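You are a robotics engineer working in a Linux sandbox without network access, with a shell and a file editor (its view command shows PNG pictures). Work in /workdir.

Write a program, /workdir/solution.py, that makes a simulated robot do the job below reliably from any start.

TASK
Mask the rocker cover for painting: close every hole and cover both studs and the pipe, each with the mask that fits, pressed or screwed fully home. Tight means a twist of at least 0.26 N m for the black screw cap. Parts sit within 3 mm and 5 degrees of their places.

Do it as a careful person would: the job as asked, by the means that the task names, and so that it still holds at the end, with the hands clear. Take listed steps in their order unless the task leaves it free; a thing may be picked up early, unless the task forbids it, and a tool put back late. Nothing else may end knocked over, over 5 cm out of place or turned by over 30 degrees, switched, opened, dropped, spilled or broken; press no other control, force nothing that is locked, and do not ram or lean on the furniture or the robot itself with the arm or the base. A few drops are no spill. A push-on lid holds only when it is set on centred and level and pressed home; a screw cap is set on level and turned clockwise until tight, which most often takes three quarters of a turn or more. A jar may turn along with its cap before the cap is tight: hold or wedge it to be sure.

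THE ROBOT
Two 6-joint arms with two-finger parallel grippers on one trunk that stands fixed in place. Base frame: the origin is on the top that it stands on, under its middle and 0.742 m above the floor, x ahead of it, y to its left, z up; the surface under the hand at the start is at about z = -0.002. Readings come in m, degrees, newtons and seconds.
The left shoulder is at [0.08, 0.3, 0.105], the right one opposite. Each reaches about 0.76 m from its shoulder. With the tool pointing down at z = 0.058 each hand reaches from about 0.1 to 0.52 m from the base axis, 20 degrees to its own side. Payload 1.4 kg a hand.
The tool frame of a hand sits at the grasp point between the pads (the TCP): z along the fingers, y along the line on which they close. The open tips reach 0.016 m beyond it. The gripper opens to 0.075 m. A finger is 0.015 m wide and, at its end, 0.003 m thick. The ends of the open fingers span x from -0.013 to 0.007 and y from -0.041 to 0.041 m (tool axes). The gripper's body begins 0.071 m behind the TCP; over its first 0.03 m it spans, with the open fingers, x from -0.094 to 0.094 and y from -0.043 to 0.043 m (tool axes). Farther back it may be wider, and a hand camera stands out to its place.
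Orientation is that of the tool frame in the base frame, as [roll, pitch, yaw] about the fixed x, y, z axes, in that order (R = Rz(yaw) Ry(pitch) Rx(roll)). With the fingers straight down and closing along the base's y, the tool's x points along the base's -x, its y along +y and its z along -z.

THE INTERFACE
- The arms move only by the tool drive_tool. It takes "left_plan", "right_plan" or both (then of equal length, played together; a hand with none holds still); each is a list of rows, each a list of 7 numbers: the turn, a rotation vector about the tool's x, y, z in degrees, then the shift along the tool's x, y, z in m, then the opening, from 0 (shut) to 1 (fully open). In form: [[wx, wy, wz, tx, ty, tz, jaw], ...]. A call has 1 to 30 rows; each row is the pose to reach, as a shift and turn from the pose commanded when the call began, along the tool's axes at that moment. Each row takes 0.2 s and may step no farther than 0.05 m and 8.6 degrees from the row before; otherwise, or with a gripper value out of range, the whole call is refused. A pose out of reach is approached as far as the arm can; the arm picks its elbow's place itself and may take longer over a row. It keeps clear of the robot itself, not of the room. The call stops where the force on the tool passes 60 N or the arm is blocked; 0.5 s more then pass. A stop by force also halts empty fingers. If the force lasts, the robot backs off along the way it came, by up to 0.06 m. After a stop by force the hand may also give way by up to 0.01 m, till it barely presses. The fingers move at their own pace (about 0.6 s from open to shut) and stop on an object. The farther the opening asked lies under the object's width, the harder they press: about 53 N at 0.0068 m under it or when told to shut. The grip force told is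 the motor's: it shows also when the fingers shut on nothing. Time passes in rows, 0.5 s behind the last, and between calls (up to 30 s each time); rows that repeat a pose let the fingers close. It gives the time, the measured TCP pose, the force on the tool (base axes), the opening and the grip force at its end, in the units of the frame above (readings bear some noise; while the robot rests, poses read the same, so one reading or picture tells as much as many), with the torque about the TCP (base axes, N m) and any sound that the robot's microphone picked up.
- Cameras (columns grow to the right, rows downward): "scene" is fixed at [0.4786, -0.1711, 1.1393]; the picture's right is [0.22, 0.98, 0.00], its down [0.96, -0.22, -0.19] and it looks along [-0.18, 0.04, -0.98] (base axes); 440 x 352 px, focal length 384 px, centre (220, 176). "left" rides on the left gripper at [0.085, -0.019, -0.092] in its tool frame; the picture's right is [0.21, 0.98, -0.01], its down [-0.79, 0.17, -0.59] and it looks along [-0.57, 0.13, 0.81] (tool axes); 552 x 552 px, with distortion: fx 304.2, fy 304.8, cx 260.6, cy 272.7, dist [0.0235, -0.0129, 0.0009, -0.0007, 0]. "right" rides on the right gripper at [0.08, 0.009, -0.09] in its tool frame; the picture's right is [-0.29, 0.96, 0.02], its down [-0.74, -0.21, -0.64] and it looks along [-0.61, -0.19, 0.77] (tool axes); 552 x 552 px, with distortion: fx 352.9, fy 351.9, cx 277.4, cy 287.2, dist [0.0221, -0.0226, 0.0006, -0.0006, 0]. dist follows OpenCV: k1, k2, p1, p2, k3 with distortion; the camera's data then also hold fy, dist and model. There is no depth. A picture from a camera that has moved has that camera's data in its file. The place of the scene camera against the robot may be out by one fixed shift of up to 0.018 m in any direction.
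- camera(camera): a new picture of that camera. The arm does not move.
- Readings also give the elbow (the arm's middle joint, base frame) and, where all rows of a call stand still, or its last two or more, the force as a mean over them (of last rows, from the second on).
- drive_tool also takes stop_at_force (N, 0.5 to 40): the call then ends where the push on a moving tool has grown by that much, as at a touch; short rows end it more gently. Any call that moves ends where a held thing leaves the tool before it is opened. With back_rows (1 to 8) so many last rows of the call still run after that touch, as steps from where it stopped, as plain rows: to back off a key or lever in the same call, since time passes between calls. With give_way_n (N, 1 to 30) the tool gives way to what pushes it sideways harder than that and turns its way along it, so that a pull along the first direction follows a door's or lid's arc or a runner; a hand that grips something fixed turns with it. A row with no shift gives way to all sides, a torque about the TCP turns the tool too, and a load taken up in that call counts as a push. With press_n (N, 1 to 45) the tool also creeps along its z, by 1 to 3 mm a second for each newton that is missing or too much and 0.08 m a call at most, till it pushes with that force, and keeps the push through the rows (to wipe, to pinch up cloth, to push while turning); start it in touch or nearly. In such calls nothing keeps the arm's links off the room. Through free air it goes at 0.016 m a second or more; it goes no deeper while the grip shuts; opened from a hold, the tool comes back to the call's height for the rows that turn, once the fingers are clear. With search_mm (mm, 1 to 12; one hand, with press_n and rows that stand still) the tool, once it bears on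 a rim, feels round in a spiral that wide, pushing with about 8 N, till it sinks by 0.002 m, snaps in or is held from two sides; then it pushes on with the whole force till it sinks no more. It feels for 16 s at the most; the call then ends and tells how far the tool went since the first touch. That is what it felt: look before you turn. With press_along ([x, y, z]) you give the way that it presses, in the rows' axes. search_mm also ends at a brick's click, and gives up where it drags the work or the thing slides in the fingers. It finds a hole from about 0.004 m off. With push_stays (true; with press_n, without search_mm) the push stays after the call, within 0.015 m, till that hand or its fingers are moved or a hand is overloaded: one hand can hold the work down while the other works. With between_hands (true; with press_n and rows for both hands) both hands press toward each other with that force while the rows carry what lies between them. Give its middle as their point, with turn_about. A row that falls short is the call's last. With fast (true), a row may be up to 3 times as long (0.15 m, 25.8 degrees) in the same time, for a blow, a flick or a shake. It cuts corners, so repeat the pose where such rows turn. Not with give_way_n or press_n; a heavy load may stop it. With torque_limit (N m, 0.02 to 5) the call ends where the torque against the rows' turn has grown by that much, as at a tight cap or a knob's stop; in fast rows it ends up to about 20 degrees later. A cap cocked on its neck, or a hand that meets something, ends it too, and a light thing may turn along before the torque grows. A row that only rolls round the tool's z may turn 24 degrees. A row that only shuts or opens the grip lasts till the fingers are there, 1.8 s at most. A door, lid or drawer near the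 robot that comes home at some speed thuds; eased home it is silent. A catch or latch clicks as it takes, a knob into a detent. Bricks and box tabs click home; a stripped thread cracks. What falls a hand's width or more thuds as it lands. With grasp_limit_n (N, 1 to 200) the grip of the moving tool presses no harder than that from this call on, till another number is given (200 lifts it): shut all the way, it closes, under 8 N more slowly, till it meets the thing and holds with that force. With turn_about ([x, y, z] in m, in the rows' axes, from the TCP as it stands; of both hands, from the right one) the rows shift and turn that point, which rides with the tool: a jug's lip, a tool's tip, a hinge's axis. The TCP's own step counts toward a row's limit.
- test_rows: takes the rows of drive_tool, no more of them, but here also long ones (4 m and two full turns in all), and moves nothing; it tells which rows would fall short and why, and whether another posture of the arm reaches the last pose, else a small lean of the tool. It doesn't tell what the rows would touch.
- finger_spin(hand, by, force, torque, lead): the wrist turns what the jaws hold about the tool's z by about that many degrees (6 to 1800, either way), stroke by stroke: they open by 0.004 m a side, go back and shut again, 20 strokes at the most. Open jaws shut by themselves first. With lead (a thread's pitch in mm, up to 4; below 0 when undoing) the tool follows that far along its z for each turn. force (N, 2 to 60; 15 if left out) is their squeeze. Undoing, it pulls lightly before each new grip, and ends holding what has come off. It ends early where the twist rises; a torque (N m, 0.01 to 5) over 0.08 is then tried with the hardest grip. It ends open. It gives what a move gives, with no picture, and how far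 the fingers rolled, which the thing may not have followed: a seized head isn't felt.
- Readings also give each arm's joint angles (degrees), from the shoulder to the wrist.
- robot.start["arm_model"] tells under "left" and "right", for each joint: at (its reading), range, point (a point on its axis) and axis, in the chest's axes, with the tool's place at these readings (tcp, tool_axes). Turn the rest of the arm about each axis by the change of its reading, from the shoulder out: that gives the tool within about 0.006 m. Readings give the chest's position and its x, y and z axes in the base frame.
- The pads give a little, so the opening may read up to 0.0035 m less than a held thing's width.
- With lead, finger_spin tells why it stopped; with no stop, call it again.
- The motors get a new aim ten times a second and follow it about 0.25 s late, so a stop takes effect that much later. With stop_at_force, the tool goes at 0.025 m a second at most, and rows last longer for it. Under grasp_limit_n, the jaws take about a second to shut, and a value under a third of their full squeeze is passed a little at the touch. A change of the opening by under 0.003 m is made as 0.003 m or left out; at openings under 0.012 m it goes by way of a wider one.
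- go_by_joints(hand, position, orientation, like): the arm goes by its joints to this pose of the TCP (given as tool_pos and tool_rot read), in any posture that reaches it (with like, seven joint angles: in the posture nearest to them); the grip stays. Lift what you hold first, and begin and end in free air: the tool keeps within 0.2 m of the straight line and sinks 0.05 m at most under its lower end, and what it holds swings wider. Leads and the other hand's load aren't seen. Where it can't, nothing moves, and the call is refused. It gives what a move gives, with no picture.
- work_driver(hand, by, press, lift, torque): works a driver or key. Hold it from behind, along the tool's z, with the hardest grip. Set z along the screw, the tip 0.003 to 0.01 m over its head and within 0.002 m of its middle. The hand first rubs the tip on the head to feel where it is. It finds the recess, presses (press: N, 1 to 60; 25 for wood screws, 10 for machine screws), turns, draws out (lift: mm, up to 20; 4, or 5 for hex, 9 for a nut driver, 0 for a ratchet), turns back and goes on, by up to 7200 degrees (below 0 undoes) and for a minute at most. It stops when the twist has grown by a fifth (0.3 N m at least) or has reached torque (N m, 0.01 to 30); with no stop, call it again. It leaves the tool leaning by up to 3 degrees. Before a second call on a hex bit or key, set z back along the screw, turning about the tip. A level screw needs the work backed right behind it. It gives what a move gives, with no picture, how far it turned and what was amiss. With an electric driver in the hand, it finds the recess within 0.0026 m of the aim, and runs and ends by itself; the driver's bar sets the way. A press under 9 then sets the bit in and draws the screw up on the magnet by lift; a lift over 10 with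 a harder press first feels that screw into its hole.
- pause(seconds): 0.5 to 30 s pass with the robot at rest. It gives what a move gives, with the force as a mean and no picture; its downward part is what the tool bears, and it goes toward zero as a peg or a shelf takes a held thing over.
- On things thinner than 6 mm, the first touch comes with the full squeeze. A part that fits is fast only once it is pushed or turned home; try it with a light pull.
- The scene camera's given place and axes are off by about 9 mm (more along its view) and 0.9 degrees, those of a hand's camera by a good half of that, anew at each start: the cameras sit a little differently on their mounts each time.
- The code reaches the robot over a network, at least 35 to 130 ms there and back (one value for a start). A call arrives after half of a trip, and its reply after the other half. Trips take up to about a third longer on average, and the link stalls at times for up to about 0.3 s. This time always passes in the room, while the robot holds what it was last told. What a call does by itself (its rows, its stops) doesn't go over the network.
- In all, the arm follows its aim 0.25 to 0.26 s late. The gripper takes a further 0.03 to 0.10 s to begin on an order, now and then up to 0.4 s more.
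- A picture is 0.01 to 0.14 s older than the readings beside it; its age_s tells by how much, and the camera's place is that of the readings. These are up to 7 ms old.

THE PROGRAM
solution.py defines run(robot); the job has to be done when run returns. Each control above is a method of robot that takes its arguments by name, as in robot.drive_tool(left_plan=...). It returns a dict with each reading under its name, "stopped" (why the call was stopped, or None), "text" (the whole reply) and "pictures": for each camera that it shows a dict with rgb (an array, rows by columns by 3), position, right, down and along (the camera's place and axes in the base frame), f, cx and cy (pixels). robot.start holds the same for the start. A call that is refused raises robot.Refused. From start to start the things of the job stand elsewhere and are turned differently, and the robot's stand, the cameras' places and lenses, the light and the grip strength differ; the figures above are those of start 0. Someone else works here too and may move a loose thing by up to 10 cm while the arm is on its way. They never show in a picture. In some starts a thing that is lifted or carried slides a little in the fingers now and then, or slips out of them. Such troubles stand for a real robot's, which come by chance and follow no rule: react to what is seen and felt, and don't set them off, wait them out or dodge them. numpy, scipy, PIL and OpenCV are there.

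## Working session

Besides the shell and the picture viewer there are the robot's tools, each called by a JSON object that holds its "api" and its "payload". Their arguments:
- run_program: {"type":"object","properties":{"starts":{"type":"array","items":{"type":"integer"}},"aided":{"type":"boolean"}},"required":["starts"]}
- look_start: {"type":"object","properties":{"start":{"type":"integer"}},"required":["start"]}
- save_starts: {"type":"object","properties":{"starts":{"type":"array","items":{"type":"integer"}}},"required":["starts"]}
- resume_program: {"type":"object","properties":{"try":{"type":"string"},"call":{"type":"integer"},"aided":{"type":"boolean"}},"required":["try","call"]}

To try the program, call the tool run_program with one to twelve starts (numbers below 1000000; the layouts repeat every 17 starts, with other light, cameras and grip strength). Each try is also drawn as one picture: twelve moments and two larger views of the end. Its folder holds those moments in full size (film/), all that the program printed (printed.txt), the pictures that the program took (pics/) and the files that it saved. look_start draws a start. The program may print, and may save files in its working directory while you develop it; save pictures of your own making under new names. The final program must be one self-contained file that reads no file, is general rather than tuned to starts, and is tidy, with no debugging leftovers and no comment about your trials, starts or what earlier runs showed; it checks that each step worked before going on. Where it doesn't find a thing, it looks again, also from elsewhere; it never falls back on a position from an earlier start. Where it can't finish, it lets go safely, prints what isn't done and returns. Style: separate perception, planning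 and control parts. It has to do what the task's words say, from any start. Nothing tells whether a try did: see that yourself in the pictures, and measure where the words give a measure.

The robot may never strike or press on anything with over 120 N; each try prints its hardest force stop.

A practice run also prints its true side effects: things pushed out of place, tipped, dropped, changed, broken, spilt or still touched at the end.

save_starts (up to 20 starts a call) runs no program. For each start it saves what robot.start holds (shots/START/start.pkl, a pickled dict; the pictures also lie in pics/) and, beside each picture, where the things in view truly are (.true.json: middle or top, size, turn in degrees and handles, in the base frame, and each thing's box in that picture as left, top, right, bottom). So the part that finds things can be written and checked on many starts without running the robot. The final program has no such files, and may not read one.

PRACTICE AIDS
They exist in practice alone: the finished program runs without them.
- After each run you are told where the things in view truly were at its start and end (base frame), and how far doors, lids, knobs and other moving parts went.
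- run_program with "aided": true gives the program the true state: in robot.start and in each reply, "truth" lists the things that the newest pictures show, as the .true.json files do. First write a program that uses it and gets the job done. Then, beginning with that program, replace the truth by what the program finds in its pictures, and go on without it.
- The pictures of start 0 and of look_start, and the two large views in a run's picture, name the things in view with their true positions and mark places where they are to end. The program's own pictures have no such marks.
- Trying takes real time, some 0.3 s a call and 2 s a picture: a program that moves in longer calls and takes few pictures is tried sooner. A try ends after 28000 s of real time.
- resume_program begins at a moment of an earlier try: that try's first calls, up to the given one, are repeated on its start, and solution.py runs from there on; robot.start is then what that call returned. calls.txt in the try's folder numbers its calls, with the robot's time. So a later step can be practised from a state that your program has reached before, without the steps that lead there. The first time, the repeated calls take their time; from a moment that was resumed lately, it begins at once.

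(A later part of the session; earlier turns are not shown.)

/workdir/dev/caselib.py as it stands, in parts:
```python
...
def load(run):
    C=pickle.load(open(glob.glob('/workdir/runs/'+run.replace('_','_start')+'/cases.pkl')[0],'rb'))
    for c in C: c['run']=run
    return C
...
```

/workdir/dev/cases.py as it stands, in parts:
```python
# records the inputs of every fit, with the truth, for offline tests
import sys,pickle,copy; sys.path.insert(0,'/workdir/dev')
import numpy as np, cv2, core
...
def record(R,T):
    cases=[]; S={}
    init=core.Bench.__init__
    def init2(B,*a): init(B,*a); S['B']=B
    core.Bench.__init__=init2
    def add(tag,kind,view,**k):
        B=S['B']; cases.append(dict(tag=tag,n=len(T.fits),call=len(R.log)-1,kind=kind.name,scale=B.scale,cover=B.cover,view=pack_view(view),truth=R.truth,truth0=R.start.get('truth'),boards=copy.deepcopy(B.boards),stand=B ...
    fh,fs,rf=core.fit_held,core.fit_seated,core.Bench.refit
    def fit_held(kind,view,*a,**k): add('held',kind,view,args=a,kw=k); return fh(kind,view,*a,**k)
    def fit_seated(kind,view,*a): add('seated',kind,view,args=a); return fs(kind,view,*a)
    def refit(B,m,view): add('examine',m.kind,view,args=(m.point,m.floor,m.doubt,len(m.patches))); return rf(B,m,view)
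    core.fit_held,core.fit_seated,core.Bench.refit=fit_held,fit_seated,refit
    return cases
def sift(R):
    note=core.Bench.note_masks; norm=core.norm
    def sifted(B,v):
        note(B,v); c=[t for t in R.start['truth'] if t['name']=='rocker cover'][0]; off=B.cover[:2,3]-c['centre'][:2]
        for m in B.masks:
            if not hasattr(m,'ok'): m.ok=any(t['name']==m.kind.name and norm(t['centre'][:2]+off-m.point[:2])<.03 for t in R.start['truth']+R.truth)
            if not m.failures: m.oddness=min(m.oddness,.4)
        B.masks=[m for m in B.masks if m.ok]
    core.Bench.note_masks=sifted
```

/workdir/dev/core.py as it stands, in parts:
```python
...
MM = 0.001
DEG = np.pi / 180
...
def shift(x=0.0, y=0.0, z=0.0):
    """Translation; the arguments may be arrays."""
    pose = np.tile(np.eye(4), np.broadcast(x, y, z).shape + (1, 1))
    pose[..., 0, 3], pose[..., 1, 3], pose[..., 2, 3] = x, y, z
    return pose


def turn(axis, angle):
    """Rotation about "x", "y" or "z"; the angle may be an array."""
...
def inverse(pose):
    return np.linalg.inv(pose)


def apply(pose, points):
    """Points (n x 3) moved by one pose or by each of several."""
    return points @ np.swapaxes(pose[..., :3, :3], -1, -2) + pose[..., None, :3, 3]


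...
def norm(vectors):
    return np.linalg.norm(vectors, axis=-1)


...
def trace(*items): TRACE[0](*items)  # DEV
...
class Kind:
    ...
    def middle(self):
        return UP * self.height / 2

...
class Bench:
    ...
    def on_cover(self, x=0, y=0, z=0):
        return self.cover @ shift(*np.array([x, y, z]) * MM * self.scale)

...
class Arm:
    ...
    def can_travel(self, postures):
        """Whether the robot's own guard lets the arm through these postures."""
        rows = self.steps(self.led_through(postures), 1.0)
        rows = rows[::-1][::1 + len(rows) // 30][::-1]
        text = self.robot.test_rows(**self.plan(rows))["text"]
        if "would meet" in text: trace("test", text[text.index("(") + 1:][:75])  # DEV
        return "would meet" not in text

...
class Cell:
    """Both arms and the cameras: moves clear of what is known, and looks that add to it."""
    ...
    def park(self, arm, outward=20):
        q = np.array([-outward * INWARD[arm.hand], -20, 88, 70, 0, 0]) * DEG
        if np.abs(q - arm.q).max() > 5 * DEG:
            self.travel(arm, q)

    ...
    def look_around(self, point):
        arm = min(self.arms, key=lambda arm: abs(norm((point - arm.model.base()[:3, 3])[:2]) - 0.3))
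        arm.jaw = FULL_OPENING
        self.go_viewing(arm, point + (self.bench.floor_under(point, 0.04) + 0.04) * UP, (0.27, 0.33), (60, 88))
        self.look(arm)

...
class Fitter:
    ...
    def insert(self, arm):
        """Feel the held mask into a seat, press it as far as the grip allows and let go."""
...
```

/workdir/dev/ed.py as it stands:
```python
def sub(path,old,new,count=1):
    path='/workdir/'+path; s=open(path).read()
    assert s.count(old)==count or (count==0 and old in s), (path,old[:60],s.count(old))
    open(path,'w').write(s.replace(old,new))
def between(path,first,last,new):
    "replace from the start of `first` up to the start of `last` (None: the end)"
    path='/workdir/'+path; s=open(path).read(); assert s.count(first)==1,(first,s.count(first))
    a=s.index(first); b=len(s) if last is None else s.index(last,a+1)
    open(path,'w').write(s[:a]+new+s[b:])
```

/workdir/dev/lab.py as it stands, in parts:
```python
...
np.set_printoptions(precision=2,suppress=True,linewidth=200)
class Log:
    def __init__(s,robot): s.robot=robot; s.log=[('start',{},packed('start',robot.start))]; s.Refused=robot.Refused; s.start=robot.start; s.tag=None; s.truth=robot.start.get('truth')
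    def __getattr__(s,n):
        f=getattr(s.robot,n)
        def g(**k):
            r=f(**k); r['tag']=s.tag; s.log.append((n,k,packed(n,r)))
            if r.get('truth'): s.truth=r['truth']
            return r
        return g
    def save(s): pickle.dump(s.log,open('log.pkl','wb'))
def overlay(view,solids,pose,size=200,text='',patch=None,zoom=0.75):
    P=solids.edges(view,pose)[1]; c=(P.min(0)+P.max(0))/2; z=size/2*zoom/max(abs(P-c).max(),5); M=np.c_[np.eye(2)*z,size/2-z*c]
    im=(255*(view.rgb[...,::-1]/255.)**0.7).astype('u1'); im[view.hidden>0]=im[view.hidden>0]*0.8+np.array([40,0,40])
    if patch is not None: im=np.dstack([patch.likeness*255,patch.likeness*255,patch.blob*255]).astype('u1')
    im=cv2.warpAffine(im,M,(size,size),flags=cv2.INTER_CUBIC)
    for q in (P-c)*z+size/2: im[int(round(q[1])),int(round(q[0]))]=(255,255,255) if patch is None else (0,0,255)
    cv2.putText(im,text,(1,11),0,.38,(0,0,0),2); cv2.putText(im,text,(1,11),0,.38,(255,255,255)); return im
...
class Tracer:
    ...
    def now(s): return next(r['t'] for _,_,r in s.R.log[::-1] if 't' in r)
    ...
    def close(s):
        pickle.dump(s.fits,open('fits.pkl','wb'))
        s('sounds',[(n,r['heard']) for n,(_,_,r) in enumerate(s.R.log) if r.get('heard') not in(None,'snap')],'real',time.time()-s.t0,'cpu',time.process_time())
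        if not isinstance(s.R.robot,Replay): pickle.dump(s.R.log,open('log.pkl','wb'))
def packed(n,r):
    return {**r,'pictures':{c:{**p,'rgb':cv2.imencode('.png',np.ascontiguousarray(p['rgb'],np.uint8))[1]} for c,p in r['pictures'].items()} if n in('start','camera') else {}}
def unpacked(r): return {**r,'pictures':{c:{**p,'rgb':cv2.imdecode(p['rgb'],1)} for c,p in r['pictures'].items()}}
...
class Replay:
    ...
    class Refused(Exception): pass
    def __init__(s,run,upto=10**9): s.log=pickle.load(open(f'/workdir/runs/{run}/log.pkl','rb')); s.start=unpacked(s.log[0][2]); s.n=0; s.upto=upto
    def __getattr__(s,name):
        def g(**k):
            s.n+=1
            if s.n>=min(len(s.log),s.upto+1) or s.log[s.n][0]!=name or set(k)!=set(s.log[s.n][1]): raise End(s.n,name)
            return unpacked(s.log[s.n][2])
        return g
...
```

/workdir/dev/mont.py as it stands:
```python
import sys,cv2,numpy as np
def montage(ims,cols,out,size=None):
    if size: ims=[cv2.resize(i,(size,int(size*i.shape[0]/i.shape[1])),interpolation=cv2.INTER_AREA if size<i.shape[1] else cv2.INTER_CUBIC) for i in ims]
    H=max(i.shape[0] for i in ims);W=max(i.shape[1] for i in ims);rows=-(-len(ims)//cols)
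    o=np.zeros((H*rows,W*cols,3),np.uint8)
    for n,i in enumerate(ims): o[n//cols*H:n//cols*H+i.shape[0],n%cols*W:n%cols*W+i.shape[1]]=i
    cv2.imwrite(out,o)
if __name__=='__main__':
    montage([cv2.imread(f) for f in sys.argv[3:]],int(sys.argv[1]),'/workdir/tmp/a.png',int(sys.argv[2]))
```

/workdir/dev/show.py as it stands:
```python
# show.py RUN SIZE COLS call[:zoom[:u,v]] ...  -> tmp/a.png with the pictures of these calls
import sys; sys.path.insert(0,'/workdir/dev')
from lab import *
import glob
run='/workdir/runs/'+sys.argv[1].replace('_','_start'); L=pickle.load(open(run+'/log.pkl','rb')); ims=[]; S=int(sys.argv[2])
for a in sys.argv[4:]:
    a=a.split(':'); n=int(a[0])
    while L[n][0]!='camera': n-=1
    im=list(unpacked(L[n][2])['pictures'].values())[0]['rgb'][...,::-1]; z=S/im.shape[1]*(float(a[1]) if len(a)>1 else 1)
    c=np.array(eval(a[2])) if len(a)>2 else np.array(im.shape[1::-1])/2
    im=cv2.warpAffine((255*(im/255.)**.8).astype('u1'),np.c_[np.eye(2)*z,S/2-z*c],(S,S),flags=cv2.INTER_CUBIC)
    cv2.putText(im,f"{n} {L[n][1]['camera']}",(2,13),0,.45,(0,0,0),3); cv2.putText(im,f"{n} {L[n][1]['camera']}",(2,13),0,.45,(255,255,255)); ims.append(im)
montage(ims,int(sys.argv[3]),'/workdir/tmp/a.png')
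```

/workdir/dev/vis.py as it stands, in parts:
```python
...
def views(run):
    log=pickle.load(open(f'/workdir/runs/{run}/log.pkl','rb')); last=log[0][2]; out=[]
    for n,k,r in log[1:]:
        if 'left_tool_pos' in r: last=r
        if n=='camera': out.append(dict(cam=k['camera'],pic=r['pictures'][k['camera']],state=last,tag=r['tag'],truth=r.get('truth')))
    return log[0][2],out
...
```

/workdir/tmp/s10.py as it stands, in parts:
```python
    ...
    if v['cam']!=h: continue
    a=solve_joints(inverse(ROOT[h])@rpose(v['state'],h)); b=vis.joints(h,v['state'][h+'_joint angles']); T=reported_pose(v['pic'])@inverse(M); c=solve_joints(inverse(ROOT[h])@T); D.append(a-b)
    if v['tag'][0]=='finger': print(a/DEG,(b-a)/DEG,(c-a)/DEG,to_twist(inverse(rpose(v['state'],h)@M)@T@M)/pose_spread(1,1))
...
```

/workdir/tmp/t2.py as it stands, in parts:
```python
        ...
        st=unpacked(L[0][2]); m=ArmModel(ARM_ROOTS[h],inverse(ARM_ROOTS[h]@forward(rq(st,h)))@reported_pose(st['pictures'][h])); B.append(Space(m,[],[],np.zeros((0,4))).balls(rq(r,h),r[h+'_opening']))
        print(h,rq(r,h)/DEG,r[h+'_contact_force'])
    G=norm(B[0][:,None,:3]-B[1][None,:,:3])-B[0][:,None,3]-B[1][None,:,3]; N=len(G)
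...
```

```bash
cd /workdir && cat > tmp/e.py <<'EOF'
import sys; sys.path.insert(0,'/workdir/dev')
from ed import *
between('dev/lab.py','class Log:','def overlay(','''def stream(path):
    out=[]
    with open(path,'rb') as f:
        while True:
            try: x=pickle.load(f)
            except (EOFError,pickle.UnpicklingError): return out
            if isinstance(x,list): return x
            out.append(x)
class Log:
    def __init__(s,robot):
        s.robot=robot; s.log=[]; s.Refused=robot.Refused; s.start=robot.start; s.truth=robot.start.get('truth'); s.fixed={}
        s.file=None if isinstance(robot,Replay) else open('log.pkl','wb'); s.add('start',{},robot.start)
    def add(s,n,k,r):
        if s.file: pickle.dump((n,k,packed(n,r)),s.file); s.file.flush()
        s.log.append((n,k,{x:r[x] for x in('t','heard') if x in r}))
        if r.get('truth'): s.truth=r['truth']; s.fixed={**{t['name']:t for t in r['truth']},**s.fixed}
    def __getattr__(s,n):
        f=getattr(s.robot,n)
        def g(**k):
            try: r=f(**k)
            except s.Refused as e: s.add(n,k,{'refused':str(e),'pictures':{}}); raise
            s.add(n,k,r); return r
        return g
''')
sub('dev/lab.py',"        if not isinstance(s.R.robot,Replay): pickle.dump(s.R.log,open('log.pkl','wb'))\n","")
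sub('dev/lab.py',"s.log=pickle.load(open(f'/workdir/runs/{run}/log.pkl','rb'));","s.log=stream(f'/workdir/runs/{run}/log.pkl');")
sub('dev/lab.py',"            return unpacked(s.log[s.n][2])","            if 'refused' in s.log[s.n][2]: raise s.Refused(s.log[s.n][2]['refused'])\n            return unpacked(s.log[s.n][2])")
sub('dev/lab.py',"'cpu',time.process_time())","'cpu',time.process_time(),'rss',__import__('resource').getrusage(0).ru_maxrss//1024)")
sub('dev/show.py',"L=pickle.load(open(run+'/log.pkl','rb'))","L=stream(run+'/log.pkl')")
sub('dev/caselib.py',"C=pickle.load(open(glob.glob('/workdir/runs/'+run.replace('_','_start')+'/cases.pkl')[0],'rb'))","C=stream(glob.glob('/workdir/runs/'+run.replace('_','_start')+'/cases.pkl')[0])")
sub('dev/cases.py',"    cases=[]; S={}","    S={}; F=open('cases.pkl','wb')")
sub('dev/cases.py',"cases.append(dict(","pickle.dump(dict(")
sub('dev/cases.py',"truth0=R.start.get('truth')","truth0=list(R.fixed.values())")
sub('dev/cases.py',"**copy.deepcopy(k)))","**copy.deepcopy(k)),F); F.flush()")
sub('dev/cases.py',"    return cases\n","")
between('dev/cases.py','def sift(R):',None,'')
EOF
python tmp/e.py; cat > dev/wrap.py <<'EOF'
# the job with tracing, and a verdict from the truth
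import sys; sys.path.insert(0,'/workdir/dev')
from lab import *
import core,cases,shutil
def world(R,B):
    t0=R.fixed['rocker cover']; return B.cover@inverse(shift(*t0['centre'][:2],R.fixed['mask board']['foot_top_z'][0])@turn('z',t0['yaw']*DEG))
def run(robot):
    shutil.copy('/workdir/dev/core.py','core_used.py')
    R=Log(robot); T=Tracer(R); cases.record(R,T); S={}
    init=core.Cell.__init__
    def init2(C,*a): init(C,*a); S['C']=T.cell=C
    core.Cell.__init__=init2
    try: core.run(R)
    except Exception: trace('CRASH',traceback.format_exc()[-1200:])
    try:
        C=S['C']; B=C.bench; seen=[]; t=T.now()
        if R.truth:
            R.camera(camera='scene'); seen+=R.truth
            for x in (-90,90):
                with contextlib.suppress(core.Setback): C.look_around(B.on_cover(x)[:3,3]); seen+=R.truth
            W=world(R,B); out=[]; bad=0
            for seat in B.seats:
                mid=apply(seat.home,seat.kind.middle[None])[0]
                d,tilt=min([(apply(W,np.array([t['centre']]))[0]-mid,t['tilt']) for t in seen if t['name']==seat.kind.name],key=lambda e:norm(e[0]),default=(np.ones(3),0))
                ok=norm(d[:2])<.004 and abs(d[2])<.0022 and tilt<5; bad+=not ok
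                out.append(seat.kind.name[:3]+(f'{d[2]/MM:+.1f}' if norm(d)<.03 else '-')+(f'/{tilt:.0f}' if tilt>2 and norm(d)<.03 else '')+'!'*(not ok)+'?'*(not seat.is_fast))
            trace('VERDICT',bad,f't={t:.0f}',' '.join(out))
            for arm in C.arms: C.park(arm,80)
    except Exception: trace('CRASH2',traceback.format_exc()[-600:])
    T.close()
EOF
cat > solution.py <<'EOF'
import sys; sys.path.insert(0,'/workdir/dev')
from wrap import run
EOF
cp solution.py dev/solution_dev.py; cd tmp && python -c "
import sys; sys.path.insert(0,'/workdir/dev'); import wrap"
```

```text
(no output)
```

{"api": "run_program", "payload": {"starts": [7,11,13,16], "aided": true}}

```text
start 7: the program ran to its end; ended at 1279 s after 903 calls; force stops 0; side effects: wm stud1 on the floor; picture: runs/023_start7/film.png
truly, at the start (base frame, m): blue bung middle [0.344, -0.447, 0.015], turned -87.0 degrees; blue bung middle [0.142, -0.577, 0.015], turned 121.0 degrees; blue bung middle [0.497, -0.025, 0.015], turned -50.0 degrees; blue bung middle [0.129, -0.085, 0.015], turned -112.0 degrees; yellow bung middle [0.483, -0.354, 0.005], turned -82.0 degrees; yellow bung middle [0.45, 0.161, 0.005], turned -31.0 degrees; yellow bung middle [0.451, -0.606, 0.005], turned -48.0 degrees; yellow bung middle [0.171, -0.15, 0.005], turned 164.0 degrees; red pipe cap middle [0.388, 0.171, 0.033], turned 46.0 degrees; black screw cap middle [0.22, -0.506, 0.013], turned -147.0 degrees; orange sensor mask middle [0.112, 0.098, 0.011], turned -91.0 degrees; rocker cover middle [0.322, -0.209, 0.04], turned 92.0 degrees; mask board middle [0.334, 0.139, 0.008], turned 95.0 degrees; mask board middle [0.341, -0.543, 0.008], turned 86.0 degrees
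truly, at the end (base frame, m): blue bung middle [0.321, -0.168, 0.056], turned -69.0 degrees; blue bung middle [0.324, -0.25, 0.056], turned -166.0 degrees; blue bung middle [0.328, -0.332, 0.056], turned -144.0 degrees; blue bung middle [0.318, -0.086, 0.056], turned -89.0 degrees; yellow bung middle [0.483, -0.354, 0.005], turned -82.0 degrees; yellow bung middle [0.246, -0.356, 0.054], turned -90.0 degrees; yellow bung middle [0.412, -0.349, 0.054], turned 1.0 degrees; green stud cap middle [0.347, 0.454, -0.737], turned -39.0 degrees; red pipe cap middle [0.222, -0.046, 0.023], turned 95.0 degrees; black screw cap middle [0.286, -0.293, 0.069], turned -88.0 degrees; orange sensor mask middle [0.278, -0.129, 0.055], turned 93.0 degrees; mask board middle [0.341, -0.543, 0.008], turned 86.0 degrees
black screw cap: there is no such mask where it seemed to be
black screw cap: there is no such mask where it seemed to be
red pipe cap: it does not sit straight in its seat
green stud cap: there is no such mask where it seemed to be
red pipe cap: no way to grip it
yellow bung: no way to grip it
yellow bung: no way to grip it
yellow bung: no way to grip it
red pipe cap: no way to grip it
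red pipe cap: no way to grip it
red pipe cap: no way to grip it
red pipe cap: no way to grip it
red pipe cap: no way to grip it
red pipe cap: no way to grip it
green stud cap: there is no such mask where it seemed to be
yellow bung: no way to grip it
red pipe cap: no way to grip it
red pipe cap: no place to look from
red pipe cap: no place to look from
search: no place to look from
search: no place to look from
red pipe cap: no place to look from
yellow bung: no way to grip it
red pipe cap: no way to grip it
green stud cap: there is no such mask where it seemed to be
red pipe cap: no place to look from
yellow bung: no way to grip it
search: no place to look from
red pipe cap: no way to grip it
red pipe cap: no place to look from
red pipe cap: no way to grip it
red pipe cap: no place to look from
search: no place to look from
red pipe cap: no place to look from
yellow bung: no way to grip it
red pipe cap: no way to grip it
red pipe cap: no place to look from
Not done: the red pipe cap at x = 0.26, y = -0.05 is not fitted.
Not done: the green stud cap at x = 0.35, y = -0.12 is not fitted.
Not done: the yellow bung at x = 0.39, y = -0.06 is not fitted.

start 11: the program ran to its end; ended at 3315 s after 2470 calls; force stops 3, the hardest at 176 N; side effects: wm breather on the floor; picture: runs/023_start11/film.png
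truly, at the start (base frame, m): blue bung middle [0.501, -0.563, 0.01], turned 59.0 degrees; blue bung middle [0.205, -0.395, 0.01], turned 147.0 degrees; blue bung middle [0.094, -0.093, 0.01], turned 145.0 degrees; blue bung middle [0.386, 0.243, 0.01], turned -148.0 degrees; yellow bung middle [0.497, -0.403, 0.001], turned 65.0 degrees; yellow bung middle [0.086, 0.176, 0.001], turned 94.0 degrees; yellow bung middle [0.497, -0.258, 0.001], turned 63.0 degrees; yellow bung middle [0.142, -0.158, 0.001], turned -85.0 degrees; green stud cap middle [0.286, -0.482, 0.024], turned 61.0 degrees; red pipe cap middle [0.355, 0.16, 0.027], turned 129.0 degrees; black screw cap middle [0.22, -0.631, 0.008], turned -87.0 degrees; orange sensor mask middle [0.486, 0.05, 0.007], turned -174.0 degrees; mask board middle [0.319, -0.528, 0.004], turned 100.0 degrees; mask board middle [0.308, 0.132, 0.004], turned 93.0 degrees; rocker cover middle [0.334, -0.195, 0.033], turned 94.0 degrees
truly, at the end (base frame, m): blue bung middle [0.28, -0.068, 0.014], turned -26.0 degrees; blue bung middle [0.302, -0.024, 0.016], turned 5.0 degrees; blue bung middle [0.327, -0.155, 0.016], turned -177.0 degrees; blue bung middle [0.61, -0.078, 0.055], turned 28.0 degrees; yellow bung middle [0.497, -0.403, 0.001], turned 65.0 degrees; yellow bung middle [0.086, 0.176, 0.001], turned 94.0 degrees; yellow bung middle [0.62, -0.344, 0.001], turned 84.0 degrees; yellow bung middle [0.225, -0.198, 0.001], turned -177.0 degrees; black screw cap middle [0.44, -0.111, 0.059], turned -69.0 degrees; orange sensor mask middle [0.281, -0.123, 0.013], turned 95.0 degrees; mask board middle [0.319, -0.528, 0.004], turned 100.0 degrees
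ed to be
blue bung: it does not sit straight in its seat
blue bung: no place to look from
blue bung: no place to look from
blue bung: no way to grip it
blue bung: no way to grip it
blue bung: no way to grip it
blue bung: no way to grip it
blue bung: no place to look from
blue bung: no place to look from
blue bung: no place to look from
blue bung: no place to look from
blue bung: no place to look from
orange sensor mask: it does not sit straight in its seat
blue bung: no way to grip it
blue bung: no way to grip it
blue bung: no place to look from
blue bung: no place to look from
red pipe cap: there is no such mask where it seemed to be
red pipe cap: no way to grip it
blue bung: no way to grip it
blue bung: no way to grip it
blue bung: no way to grip it
blue bung: no place to look from
blue bung: no place to look from
orange sensor mask: no way to grip it
blue bung: no way to grip it
blue bung: no place to look from
blue bung: no way to grip it
blue bung: no place to look from
orange sensor mask: no place to look from
red pipe cap: no way to grip it
blue bung: no way to grip it
blue bung: no way to grip it
blue bung: no way to grip it
blue bung: no way to grip it
blue bung: no way to grip it
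blue bung: no way to grip it
blue bung: no way to grip it
blue bung: no place to look from
blue bung: no way to grip it
blue bung: no place to look from
blue bung: no place to look from
blue bung: no place to look from
blue bung: no place to look from
orange sensor mask: no place to look from
orange sensor mask: no place to look from
orange sensor mask: no place to look from
red pipe cap: no way to grip it
blue bung: no way to grip it
blue bung: no place to look from
blue bung: no place to look from
blue bung: no place to look from
orange sensor mask: no place to look from
red pipe cap: no way to grip it
blue bung: no way to grip it
Not done: the blue bung at x = 0.32, y = -0.16 is not fitted.
Not done: the blue bung at x = 0.32, y = -0.08 is not fitted.
Not done: the orange sensor mask at x = 0.28, y = -0.12 is not fitted.
Not done: the red pipe cap at x = 0.28, y = -0.05 is not fitted.
Not done: the green stud cap at x = 0.37, y = -0.27 is not fitted.
Not done: the green stud cap at x = 0.36, y = -0.12 is not fitted.
Not done: the yellow bung at x = 0.41, y = -0.32 is not fitted.
Not done: the yellow bung at x = 0.26, y = -0.33 is not fitted.
Not done: the yellow bung at x = 0.39, y = -0.06 is not fitted.
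Not done: the yellow bung at x = 0.24, y = -0.07 is not fitted.

start 13: the program ran to its end; ended at 1157 s after 887 calls; force stops 0; side effects: none; picture: runs/023_start13/film.png
truly, at the start (base frame, m): blue bung middle [0.564, -0.158, 0.014], turned -134.0 degrees; blue bung middle [0.192, -0.42, 0.014], turned -14.0 degrees; blue bung middle [0.132, 0.174, 0.014], turned -165.0 degrees; blue bung middle [0.491, 0.011, 0.014], turned 16.0 degrees; yellow bung middle [0.345, -0.608, 0.005], turned -147.0 degrees; yellow bung middle [0.407, 0.193, 0.005], turned 25.0 degrees; yellow bung middle [0.408, -0.631, 0.005], turned -31.0 degrees; yellow bung middle [0.235, 0.063, 0.005], turned -137.0 degrees; green stud cap middle [0.284, 0.145, 0.029], turned -23.0 degrees; green stud cap middle [0.379, -0.492, 0.029], turned -74.0 degrees; red pipe cap middle [0.348, -0.519, 0.031], turned 160.0 degrees; black screw cap middle [0.517, -0.454, 0.012], turned 12.0 degrees; orange sensor mask middle [0.136, -0.099, 0.011], turned 27.0 degrees; mask board middle [0.28, 0.168, 0.007], turned -84.0 degrees; mask board middle [0.378, -0.453, 0.007], turned -74.0 degrees; rocker cover middle [0.322, -0.159, 0.038], turned 99.0 degrees
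truly, at the end (base frame, m): blue bung middle [0.34, -0.275, 0.053], turned -134.0 degrees; blue bung middle [0.317, -0.121, 0.053], turned 4.0 degrees; blue bung middle [0.329, -0.198, 0.053], turned 142.0 degrees; blue bung middle [0.305, -0.044, 0.053], turned -6.0 degrees; yellow bung middle [0.224, -0.037, 0.052], turned -148.0 degrees; yellow bung middle [0.421, -0.282, 0.051], turned 157.0 degrees; yellow bung middle [0.38, -0.013, 0.051], turned 29.0 degrees; yellow bung middle [0.235, 0.063, 0.005], turned -137.0 degrees; red pipe cap middle [0.262, -0.021, 0.063], turned -132.0 degrees; black screw cap middle [0.297, -0.242, 0.065], turned 114.0 degrees; orange sensor mask middle [0.272, -0.088, 0.052], turned 99.0 degrees; mask board middle [0.378, -0.453, 0.007], turned -74.0 degrees
blue bung: there is no such mask where it seemed to be
red pipe cap: it has turned in the fingers
yellow bung: stopped in row 7 (right hand): the arm was blocked; the commanded pose is now the measured one
yellow bung: the fingers did not close on it as planned
yellow bung: no way to grip it
yellow bung: no way to grip it
yellow bung: no way to grip it
search: no place to look from
yellow bung: no way to grip it
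search: no place to look from
yellow bung: no way to grip it
search: no place to look from
search: no place to look from
yellow bung: no way to grip it
yellow bung: no way to grip it
yellow bung: no way to grip it
yellow bung: no way to grip it
yellow bung: no way to grip it
yellow bung: no way to grip it
search: no place to look from
yellow bung: no way to grip it
Not done: the yellow bung at x = 0.27, y = -0.29 is not fitted.

start 16: the program ran to its end; ended at 1460 s after 1075 calls; force stops 0; side effects: wm sensor on the floor; picture: runs/023_start16/film.png
truly, at the start (base frame, m): blue bung middle [0.501, -0.31, 0.013], turned 32.0 degrees; blue bung middle [0.519, -0.43, 0.013], turned 32.0 degrees; blue bung middle [0.174, -0.173, 0.013], turned -124.0 degrees; blue bung middle [0.503, -0.009, 0.013], turned 45.0 degrees; yellow bung middle [0.234, -0.446, 0.003], turned -108.0 degrees; yellow bung middle [0.466, 0.145, 0.004], turned 154.0 degrees; yellow bung middle [0.175, -0.587, 0.003], turned -97.0 degrees; yellow bung middle [0.262, 0.118, 0.003], turned 161.0 degrees; green stud cap middle [0.325, -0.632, 0.028], turned -26.0 degrees; red pipe cap middle [0.271, -0.626, 0.031], turned 8.0 degrees; black screw cap middle [0.17, -0.488, 0.011], turned -96.0 degrees; orange sensor mask middle [0.255, 0.294, 0.009], turned -86.0 degrees; rocker cover middle [0.338, -0.175, 0.037], turned 85.0 degrees; mask board middle [0.366, 0.159, 0.006], turned -95.0 degrees; mask board middle [0.323, -0.565, 0.006], turned -83.0 degrees
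truly, at the end (base frame, m): blue bung middle [0.335, -0.215, 0.053], turned 29.0 degrees; blue bung middle [0.328, -0.295, 0.053], turned 15.0 degrees; blue bung middle [0.341, -0.135, 0.053], turned -137.0 degrees; blue bung middle [0.348, -0.056, 0.053], turned 44.0 degrees; yellow bung middle [0.269, -0.029, 0.051], turned -155.0 degrees; yellow bung middle [0.407, -0.322, 0.051], turned 9.0 degrees; yellow bung middle [0.064, 0.04, 0.003], turned 13.0 degrees; yellow bung middle [0.262, 0.118, 0.003], turned 161.0 degrees; green stud cap middle [0.374, 0.119, 0.023], turned 61.0 degrees; red pipe cap middle [0.311, -0.022, 0.064], turned 23.0 degrees; black screw cap middle [0.292, -0.252, 0.066], turned -54.0 degrees; orange sensor mask middle [0.419, 0.169, -0.732], turned -49.0 degrees; mask board middle [0.323, -0.565, 0.006], turned -83.0 degrees
black screw cap: there is no such mask where it seemed to be
orange sensor mask: there is no such mask where it seemed to be
green stud cap: stopped in row 6 (left hand): the held thing left the tool; the commanded pose is now the measured one
green stud cap: no way to grip it
green stud cap: no way to grip it
yellow bung: no way to grip it
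yellow bung: it is not offered as planned
yellow bung: it is not offered as planned
yellow bung: it is not offered as planned
yellow bung: no way to grip it
yellow bung: no way to grip it
yellow bung: no way to grip it
yellow bung: the arm fell short
yellow bung: no way to grip it
green stud cap: no way to grip it
yellow bung: no way to grip it
yellow bung: no way to grip it
black screw cap: there is no such mask where it seemed to be
black screw cap: there is no such mask where it seemed to be
black screw cap: there is no such mask where it seemed to be
black screw cap: there is no such mask where it seemed to be
green stud cap: the arm fell short
search: no place to look from
green stud cap: there is no such mask where it seemed to be
yellow bung: the arm fell short
black screw cap: no way to grip it
black screw cap: there is no such mask where it seemed to be
black screw cap: no way to grip it
green stud cap: no way to grip it
yellow bung: no way to grip it
search: no place to look from
yellow bung: there is no such mask where it seemed to be
yellow bung: no way to grip it
search: no place to look from
green stud cap: no way to grip it
yellow bung: no way to grip it
green stud cap: there is no such mask where it seemed to be
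orange sensor mask: there is no such mask where it seemed to be
yellow bung: no way to grip it
green stud cap: no way to grip it
yellow bung: no way to grip it
search: no place to look from
yellow bung: the arm fell short
green stud cap: there is no such mask where it seemed to be
green stud cap: there is no such mask where it seemed to be
yellow bung: there is no such mask where it seemed to be
green stud cap: no way to grip it
yellow bung: no way to grip it
Not done: the orange sensor mask at x = 0.31, y = -0.11 is not fitted.
Not done: the green stud cap at x = 0.39, y = -0.11 is not fitted.
Not done: the yellow bung at x = 0.25, y = -0.32 is not fitted.
Not done: the yellow bung at x = 0.43, y = -0.06 is not fitted.
```

```bash
cd /workdir; grep -h 'VERDICT\|CRASH\|sounds' runs/023_start*/trace.txt | cut -c1-400; grep -n 'stopped\|lag' runs/023_start11/trace.txt | head -12 | cut -c1-260; echo; grep -v ' held\| examine' runs/023_start11/trace.txt | head -60 | cut -c1-220
```

```text
[2468 t3310] VERDICT 13 t=3304 bla-! blu-! blu-! blu-!? blu-!? ora-!? red-!? gre-!? gre-!? yel-!? yel-!? yel-!? yel-!?
[2470 t3315] sounds [(375, 'pop'), (794, 'pop'), (1010, 'pop'), (1493, 'pop'), (2374, 'thud, thud, thud, thud')] real 4.71e+03 cpu 224 rss 298
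[885 t1153] VERDICT 1 t=1147 bla-0.9 blu-0.2 blu-0.2 blu-0.2 blu-0.2 ora-0.0 red-1.9 gre+0.0 gre+0.0 yel-0.2 yel-!? yel-0.2 yel+0.8
[887 t1157] sounds [] real 1.44e+03 cpu 83.6 rss 235
[1073 t1456] VERDICT 4 t=1450 bla+0.7 blu+0.7 blu+0.7 blu+0.7 blu+0.7 ora-!? red-0.3 gre+0.7 gre-!? yel+0.7 yel-!? yel-!? yel+0.7
[1075 t1460] sounds [(263, 'thud, thud, thud')] real 1.65e+03 cpu 127 rss 256
[901 t1274] VERDICT 3 t=1268 bla-0.5 blu-0.1 blu-0.1 blu-0.1 blu-0.1 ora+0.1 red-!? gre+0.6 gre-!? yel-0.1 yel-0.1 yel-!? yel-0.1
[903 t1279] sounds [(547, 'thud, thud')] real 1.6e+03 cpu 126 rss 236
65:[367 t463] stopped stopped in row 2 (left hand): the force on the tool passed its limit at 60 N (the readings are from after the stop); the commanded pose is now the measured one []
66:[369 t465] SETBACK blue bung stopped in row 2 (left hand): the force on the tool passed its limit at 60 N (the readings are from after the stop); the commanded pose is now the measured one ['advance', 'insert', 'push_in', 'press', 'command']
119:[616 t796] lag [-1.7 -2.3 0.5 -0.4 4.7 0.3] [-1.2 7.8 -4.8]
146:[726 t961] lag [-0.4 -4.1 0.9 0.1 1.3 0.7] [3.6 1.0 -7.0]
148:[730 t964] lag [-0.3 -0.6 -2.5 4.0 0.7 1.5] [-1.9 -1.0 -10.4]
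167:[795 t1060] lag [-0.2 5.5 5.1 -3.3 0.6 0.2] [-0.2 0.5 27.5]
208:[959 t1311] lag [0.6 -2.5 -0.3 -1.6 -4.5 -0.7] [0.4 -5.1 -2.2]
213:[978 t1336] stopped stopped in row 3 (left hand): the arm was blocked; the commanded pose is now the measured one []
214:[980 t1337] SETBACK blue bung stopped in row 3 (left hand): the arm was blocked; the commanded pose is now the measured one ['advance', 'insert', 'push_in', 'press', 'command']
220:[1001 t1364] stopped stopped in row 3 (left hand): the arm was blocked; the commanded pose is now the measured one []
221:[1003 t1366] SETBACK blue bung stopped in row 3 (left hand): the arm was blocked; the commanded pose is now the measured one ['advance', 'insert', 'push_in', 'press', 'command']
255:[1153 t1551] lag [-0.4 4.0 4.0 5.0 -0.1 -0.9] [-0.6 2.3 13.4]


[90 t117] next black screw cap [752.8 -612.9 12.0] 0.0854 1
[93 t120] SETBACK black screw cap there is no such mask where it seemed to be ['pick', 'examine']
[93 t120] next black screw cap [752.8 -533.3 12.0] 0.447 1
[96 t124] SETBACK black screw cap there is no such mask where it seemed to be ['pick', 'examine']
[96 t124] next blue bung [197.1 -391.5 12.0] 0.0804 1
[99 t130] plan right -0.642 0 28.1 0 [-30 -5 132 55 2 2]
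[105 t139] grip [0.5 0.8 -0.5] 14.1 12 50.9
[115 t150] entry [0.0 0.0] [-0.9 0.3 -4.5] 3.8 true 0.058 3
[116] press 6/9.1 12/5 20/3.1 27/1.6 34/-4.9/snap
[125 t165] seated #7 blue tilt 1 ov 0.99/1.44 [-0.3 0.0 -0.5]
[125 t165] next black screw cap [211.3 -602.5 12.0] 0.777 1
[128 t168] plan right 8.15 1 38.4 30 [-57 -11 138 25 16 41]
[131 t173] plan right -0.537 0 24.3 0 [-64 16 108 56 1 29]
[139 t185] grip [-0.0 0.3 0.9] 10.3 10.3 50.8
[155 t203] entry [0.0 4.0] [0.9 4.1 -1.1] 8.4 true 0.069 4
[166 t215] entry [0.0 0.0] [-0.6 0.1 -3.9] 5.1 true 0.066 3
[170 t221] seated #15 black tilt 2 ov 0.84/1.27 [-0.2 0.3 4.8]
[173 t223] seated #16 black tilt 2 ov 0.81/1.28 [-0.1 0.3 4.7]
[182] screw 80/0.03
[189 t245] seated #17 black tilt 1 ov 0.88/1.32 [-0.1 -0.2 3.8]
[209] screw 190/0.02
[216 t280] seated #18 black tilt 1 ov 0.83/1.26 [0.1 -0.3 2.3]
[243] screw 180/0.09
[250 t316] seated #19 black tilt 2 ov 0.83/1.27 [0.0 -0.3 1.0]
[277] screw 180/0.06
[284 t354] seated #20 black tilt 1 ov 0.85/1.30 [0.1 -0.3 -0.6]
[293] screw 46.5/0.14 54/0.25 57/0.25 60/0.28 63/0.3 66/0.45 69/0.77
[304 t375] seated #21 black tilt 3 ov 0.91/1.33 [0.3 0.1 -2.2]
[304 t375] next blue bung [497.0 -560.5 12.0] 0.0854 1
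[307 t379] plan right 0.469 0 28.1 -10 [-22 52 51 72 11 -102]
[314 t389] grip [-0.3 -0.6 -1.7] 14.1 12 51.3
[327 t404] entry [0.0 0.0] [-1.7 -3.0 -3.6] 6.6 true 0.058 3
[328] press 6/10.7 12/5.8 20/4.3 27/3 34/-1.29 41/-6.4/snap
[338 t421] seated #27 blue tilt 1 ov 0.99/1.44 [-0.2 -0.0 -1.0]
[338 t421] next blue bung [388.8 247.8 12.0] 0.27 1
[341 t424] plan left -0.262 0 28.1 10 [-9 16 107 46 0 -3]
[349 t436] grip [-0.4 -0.1 -1.4] 14.1 12.1 50.6
[363 t454] entry [0.0 0.0] [0.5 0.2 -4.2] 3.2 true 0.058 2
[364] press 6/6.1 12/4.5 20/2.3
[367 t463] stopped stopped in row 2 (left hand): the force on the tool passed its limit at 60 N (the readings are from after the stop); the commanded pose is now the measured one []
[369 t465] SETBACK blue bung stopped in row 2 (left hand): the force on the tool passed its limit at 60 N (the readings are from after the stop); the commanded pose is now the measured one ['advance', 'insert', 'push_in'
[374 t471] SETBACK blue bung it can't be brought over a seat ['advance', 'insert', 'bring_over']
[381 t485] set down blue bung [108.5 -0.5 15.9]
[384 t490] next blue bung [108.5 -0.5 15.9] 0 1
[389 t498] plan right 0.564 0 28.1 0 [79 18 103 58 0 0]
[400 t512] grip [0.9 -0.9 -3.1] 14.1 12.1 50.6
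[417 t530] entry [0.0 0.0] [-0.9 -0.1 5.0] 9.5 true 0.068 1
[427 t542] entry [0.0 0.0] [0.7 1.0 -0.0] 8.8 true 0.068 1
[433 t549] entry [1.0 0.0] [4.3 -5.1 -3.3] 7.4 true 0.067 1
[434] press 6/12.6 12/11.8 20/11.3 27/9.1 34/5.7 41/5.1 48/4.5 48/4.5 20/10.4 27/-4.2/snap
[449 t578] seated #43 blue tilt 1 ov 0.93/1.39 [-0.2 -0.1 5.9]
[452 t580] seated #44 blue tilt 2 ov 0.96/1.38 [-0.2 -0.2 5.8]
[456] press 13/3.7 20/3 27/1.8 34/-2.1 41/-2.6 48/-3.3 48/-3.4
[466 t598] seated #45 blue tilt 2 ov 0.95/1.39 [-0.5 0.2 6.5]
[469 t600] seated #46 blue tilt 1 ov 0.96/1.36 [-0.3 0.1 5.0]
[474] press 13/3.6 20/3.1 27/1.7 34/-2 41/-2.7 48/-3.3 48/-3.3
[484 t618] seated #47 blue tilt 2 ov 0.96/1.40 [-0.4 0.1 6.6]
[484 t618] next blue bung [324.4 -155.0 60.6] -0.5 1
[487 t620] plan left 1.42 0 28.1 30 [-59 41 61 49 -2 -8]
```

```bash
cd /workdir && cat > dev/calls.py <<'EOF'
# calls.py RUN first last [hand] -> commanded rows and readings of these calls
import sys; sys.path.insert(0,'/workdir/dev')
from lab import *
L=stream('/workdir/runs/'+sys.argv[1].replace('_','_start')+'/log.pkl')
for n in range(int(sys.argv[2]),int(sys.argv[3])+1):
    name,k,r=L[n]
    if name=='camera':
        print(n,'camera',k['camera'],*[f"{t['name'][:3]}{(np.array(t['centre'])*1e3).round().astype(int)}t{t['tilt']}" for t in r.get('truth',[]) if len(sys.argv)>4 and t['name'].startswith(tuple(sys.argv[4:]))]); continue
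    if 't' not in r or name=='test_rows': print(n,name,r.get('refused','')); continue
    h=k.get('hand') or ('left' if 'left_plan' in k else 'right'); P=np.array(k.get(h+'_plan',[[0]*7]))
    f=lambda x,d=0:'['+' '.join(f'{v:.{d}f}' for v in x)+']'
    print(n,f"t{r['t']:.1f}",h[0],name[:2],len(P),'rot',f(P[-1,:3]),'sh',f(P[-1,3:6]*1e3),'pos',f(np.array(r[h+'_tool_pos'])*1e3),'q',f(np.delete(r[h+'_joint angles'],2)),'F',f(r[h+'_contact_force']),f"o{r[h+'_opening']*1e3:.1f}",r.get('heard') or '',(r['stopped'] or '')[:60])
EOF
python dev/calls.py 023_11 355 376 rock blue | cut -c1-250; python dev/calls.py 023_11 326 338 rock | cut -c1-250
```

```text
355 t446.1 l dr 13 rot [10 4 40] sh [33 -334 -12] pos [323 -80 102] q [54 50 38 82 88 7] F [-3 4 -0] o12.1  
356 camera left blu[ 336 -232   47]t0 blu[ 341 -307   47]t0 blu[ 94 -93  10]t0 blu[322 -84  81]t1 roc[ 334 -195   33]t0
357 t448.4 l dr 5 rot [-1 2 1] sh [3 9 21] pos [326 -78 87] q [54 51 40 81 88 7] F [0 -1 0] o12.6  
358 t449.5 l dr 2 rot [-0 -1 0] sh [-2 0 0] pos [328 -79 84] q [54 51 40 80 88 7] F [0 -0 0] o12.6  
359 t450.5 l dr 2 rot [-0 -0 -0] sh [-0 1 0] pos [328 -79 84] q [54 51 40 80 88 7] F [-1 1 0] o12.6  
360 t451.5 l dr 2 rot [-0 -0 0] sh [-0 1 0] pos [328 -79 80] q [54 51 40 80 89 7] F [-3 4 -1] o12.6  
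361 t452.8 l dr 3 rot [-0 1 -0] sh [2 0 10] pos [328 -79 79] q [54 52 40 80 89 7] F [-1 3 2] o12.6  
362 t453.8 l dr 2 rot [-0 1 -0] sh [1 0 6] pos [328 -79 78] q [54 52 40 80 89 7] F [-2 3 3] o12.6  
363 camera left blu[ 336 -232   47]t0 blu[ 341 -307   47]t0 blu[ 94 -93  10]t0 blu[327 -83  58]t2 roc[ 334 -195   33]t0
364 t457.0 l dr 10 rot [1 -0 0] sh [5 -3 -2] pos [328 -79 73] q [54 51 43 78 89 6] F [-1 1 2] o12.6  
365 t460.3 l dr 13 rot [-1 3 0] sh [8 2 23] pos [328 -79 72] q [54 51 43 78 89 6] F [-1 0 12] o12.6  
366 t461.6 l dr 3 rot [-1 4 0] sh [10 3 26] pos [327 -79 69] q [54 50 45 77 89 6] F [-0 -2 21] o12.6  
367 t462.8 l dr 2 rot [-1 3 0] sh [9 2 23] pos [327 -80 67] q [54 50 46 76 89 6] F [0 -2 6] o12.6 snap stopped in row 2 (left hand): the force on the tool passed i
368 t463.8 l go 1 rot [0 0 0] sh [0 0 0] pos [327 -80 68] q [54 50 46 76 88 6] F [-0 -1 1] o12.6  
369 t464.6 r go 1 rot [0 0 0] sh [0 0 0] pos [304 -390 292] q [-20 -20 88 70 90 -0] F [0 1 0] o28.5  
370 t466.5 l dr 6 rot [1 -5 -0] sh [-10 -1 -50] pos [326 -79 84] q [54 50 42 79 89 6] F [-1 1 -8] o12.6  
371 camera left blu[ 336 -232   54]t3 blu[ 341 -307   50]t3 blu[ 94 -93  10]t0 blu[327 -82  62]t0 roc[ 334 -194   41]t3
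372 test_rows 
373 t470.9 l dr 15 rot [-11 7 -91] sh [8 1 12] pos [322 -74 85] q [49 46 50 86 90 92] F [1 -3 -2] o12.6  
374 camera left blu[ 333 -228   51]t1 blu[ 340 -303   49]t1 blu[ 94 -93  10]t0 blu[318 -78  62]t3 roc[ 329 -191   37]t1
375 t473.3 l dr 5 rot [5 1 2] sh [2 3 -25] pos [322 -74 128] q [49 38 54 83 90 92] F [1 -2 1] o12.6 pop 
376 camera left blu[ 333 -228   51]t1 blu[ 341 -303   49]t1 blu[ 94 -93  10]t0 blu[320 -81 108]t7 roc[ 329 -191   37]t1
326 t403.9 r dr 2 rot [-1 1 -0] sh [-1 0 5] pos [333 -236 78] q [28 13 104 70 101 -61] F [-1 0 7] o12.5  
327 camera right roc[ 334 -195   33]t0
328 t407.2 r dr 11 rot [3 -5 1] sh [-8 -3 -3] pos [334 -236 77] q [27 12 106 69 100 -61] F [1 0 6] o12.5  
329 t410.2 r dr 12 rot [-2 -2 -0] sh [-7 2 11] pos [334 -234 72] q [27 12 107 68 100 -61] F [0 -1 8] o12.5  
330 t411.4 r dr 2 rot [-2 -2 -0] sh [-10 4 18] pos [333 -235 71] q [27 12 107 67 100 -61] F [0 0 19] o12.5  
331 t412.4 r dr 2 rot [-2 -2 -0] sh [-8 4 13] pos [332 -234 69] q [27 12 107 67 100 -61] F [-0 0 25] o12.5  
332 t413.5 r dr 2 rot [-2 -2 0] sh [-7 3 13] pos [331 -235 65] q [27 12 108 66 99 -61] F [-1 1 30] o12.5  
333 t414.5 r dr 2 rot [-2 -2 0] sh [-7 4 16] pos [330 -235 60] q [27 12 108 66 99 -61] F [-0 0 37] o12.5 snap 
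334 t416.5 r dr 7 rot [11 13 -0] sh [36 -14 -72] pos [334 -236 67] q [27 11 108 65 100 -62] F [0 1 8] o12.5  
335 t417.6 r dr 2 rot [0 0 0] sh [3 -1 -7] pos [334 -237 67] q [27 11 108 65 100 -62] F [0 2 3] o12.5  
336 t419.4 r dr 5 rot [0 0 0] sh [0 -0 0] pos [334 -238 67] q [27 11 108 66 100 -62] F [0 1 -1] o28.5  
337 t421.0 r dr 5 rot [1 -1 0] sh [9 -3 -40] pos [335 -239 101] q [26 10 102 73 100 -62] F [0 -1 -1] o28.5  
338 camera right roc[ 334 -195   33]t0
```

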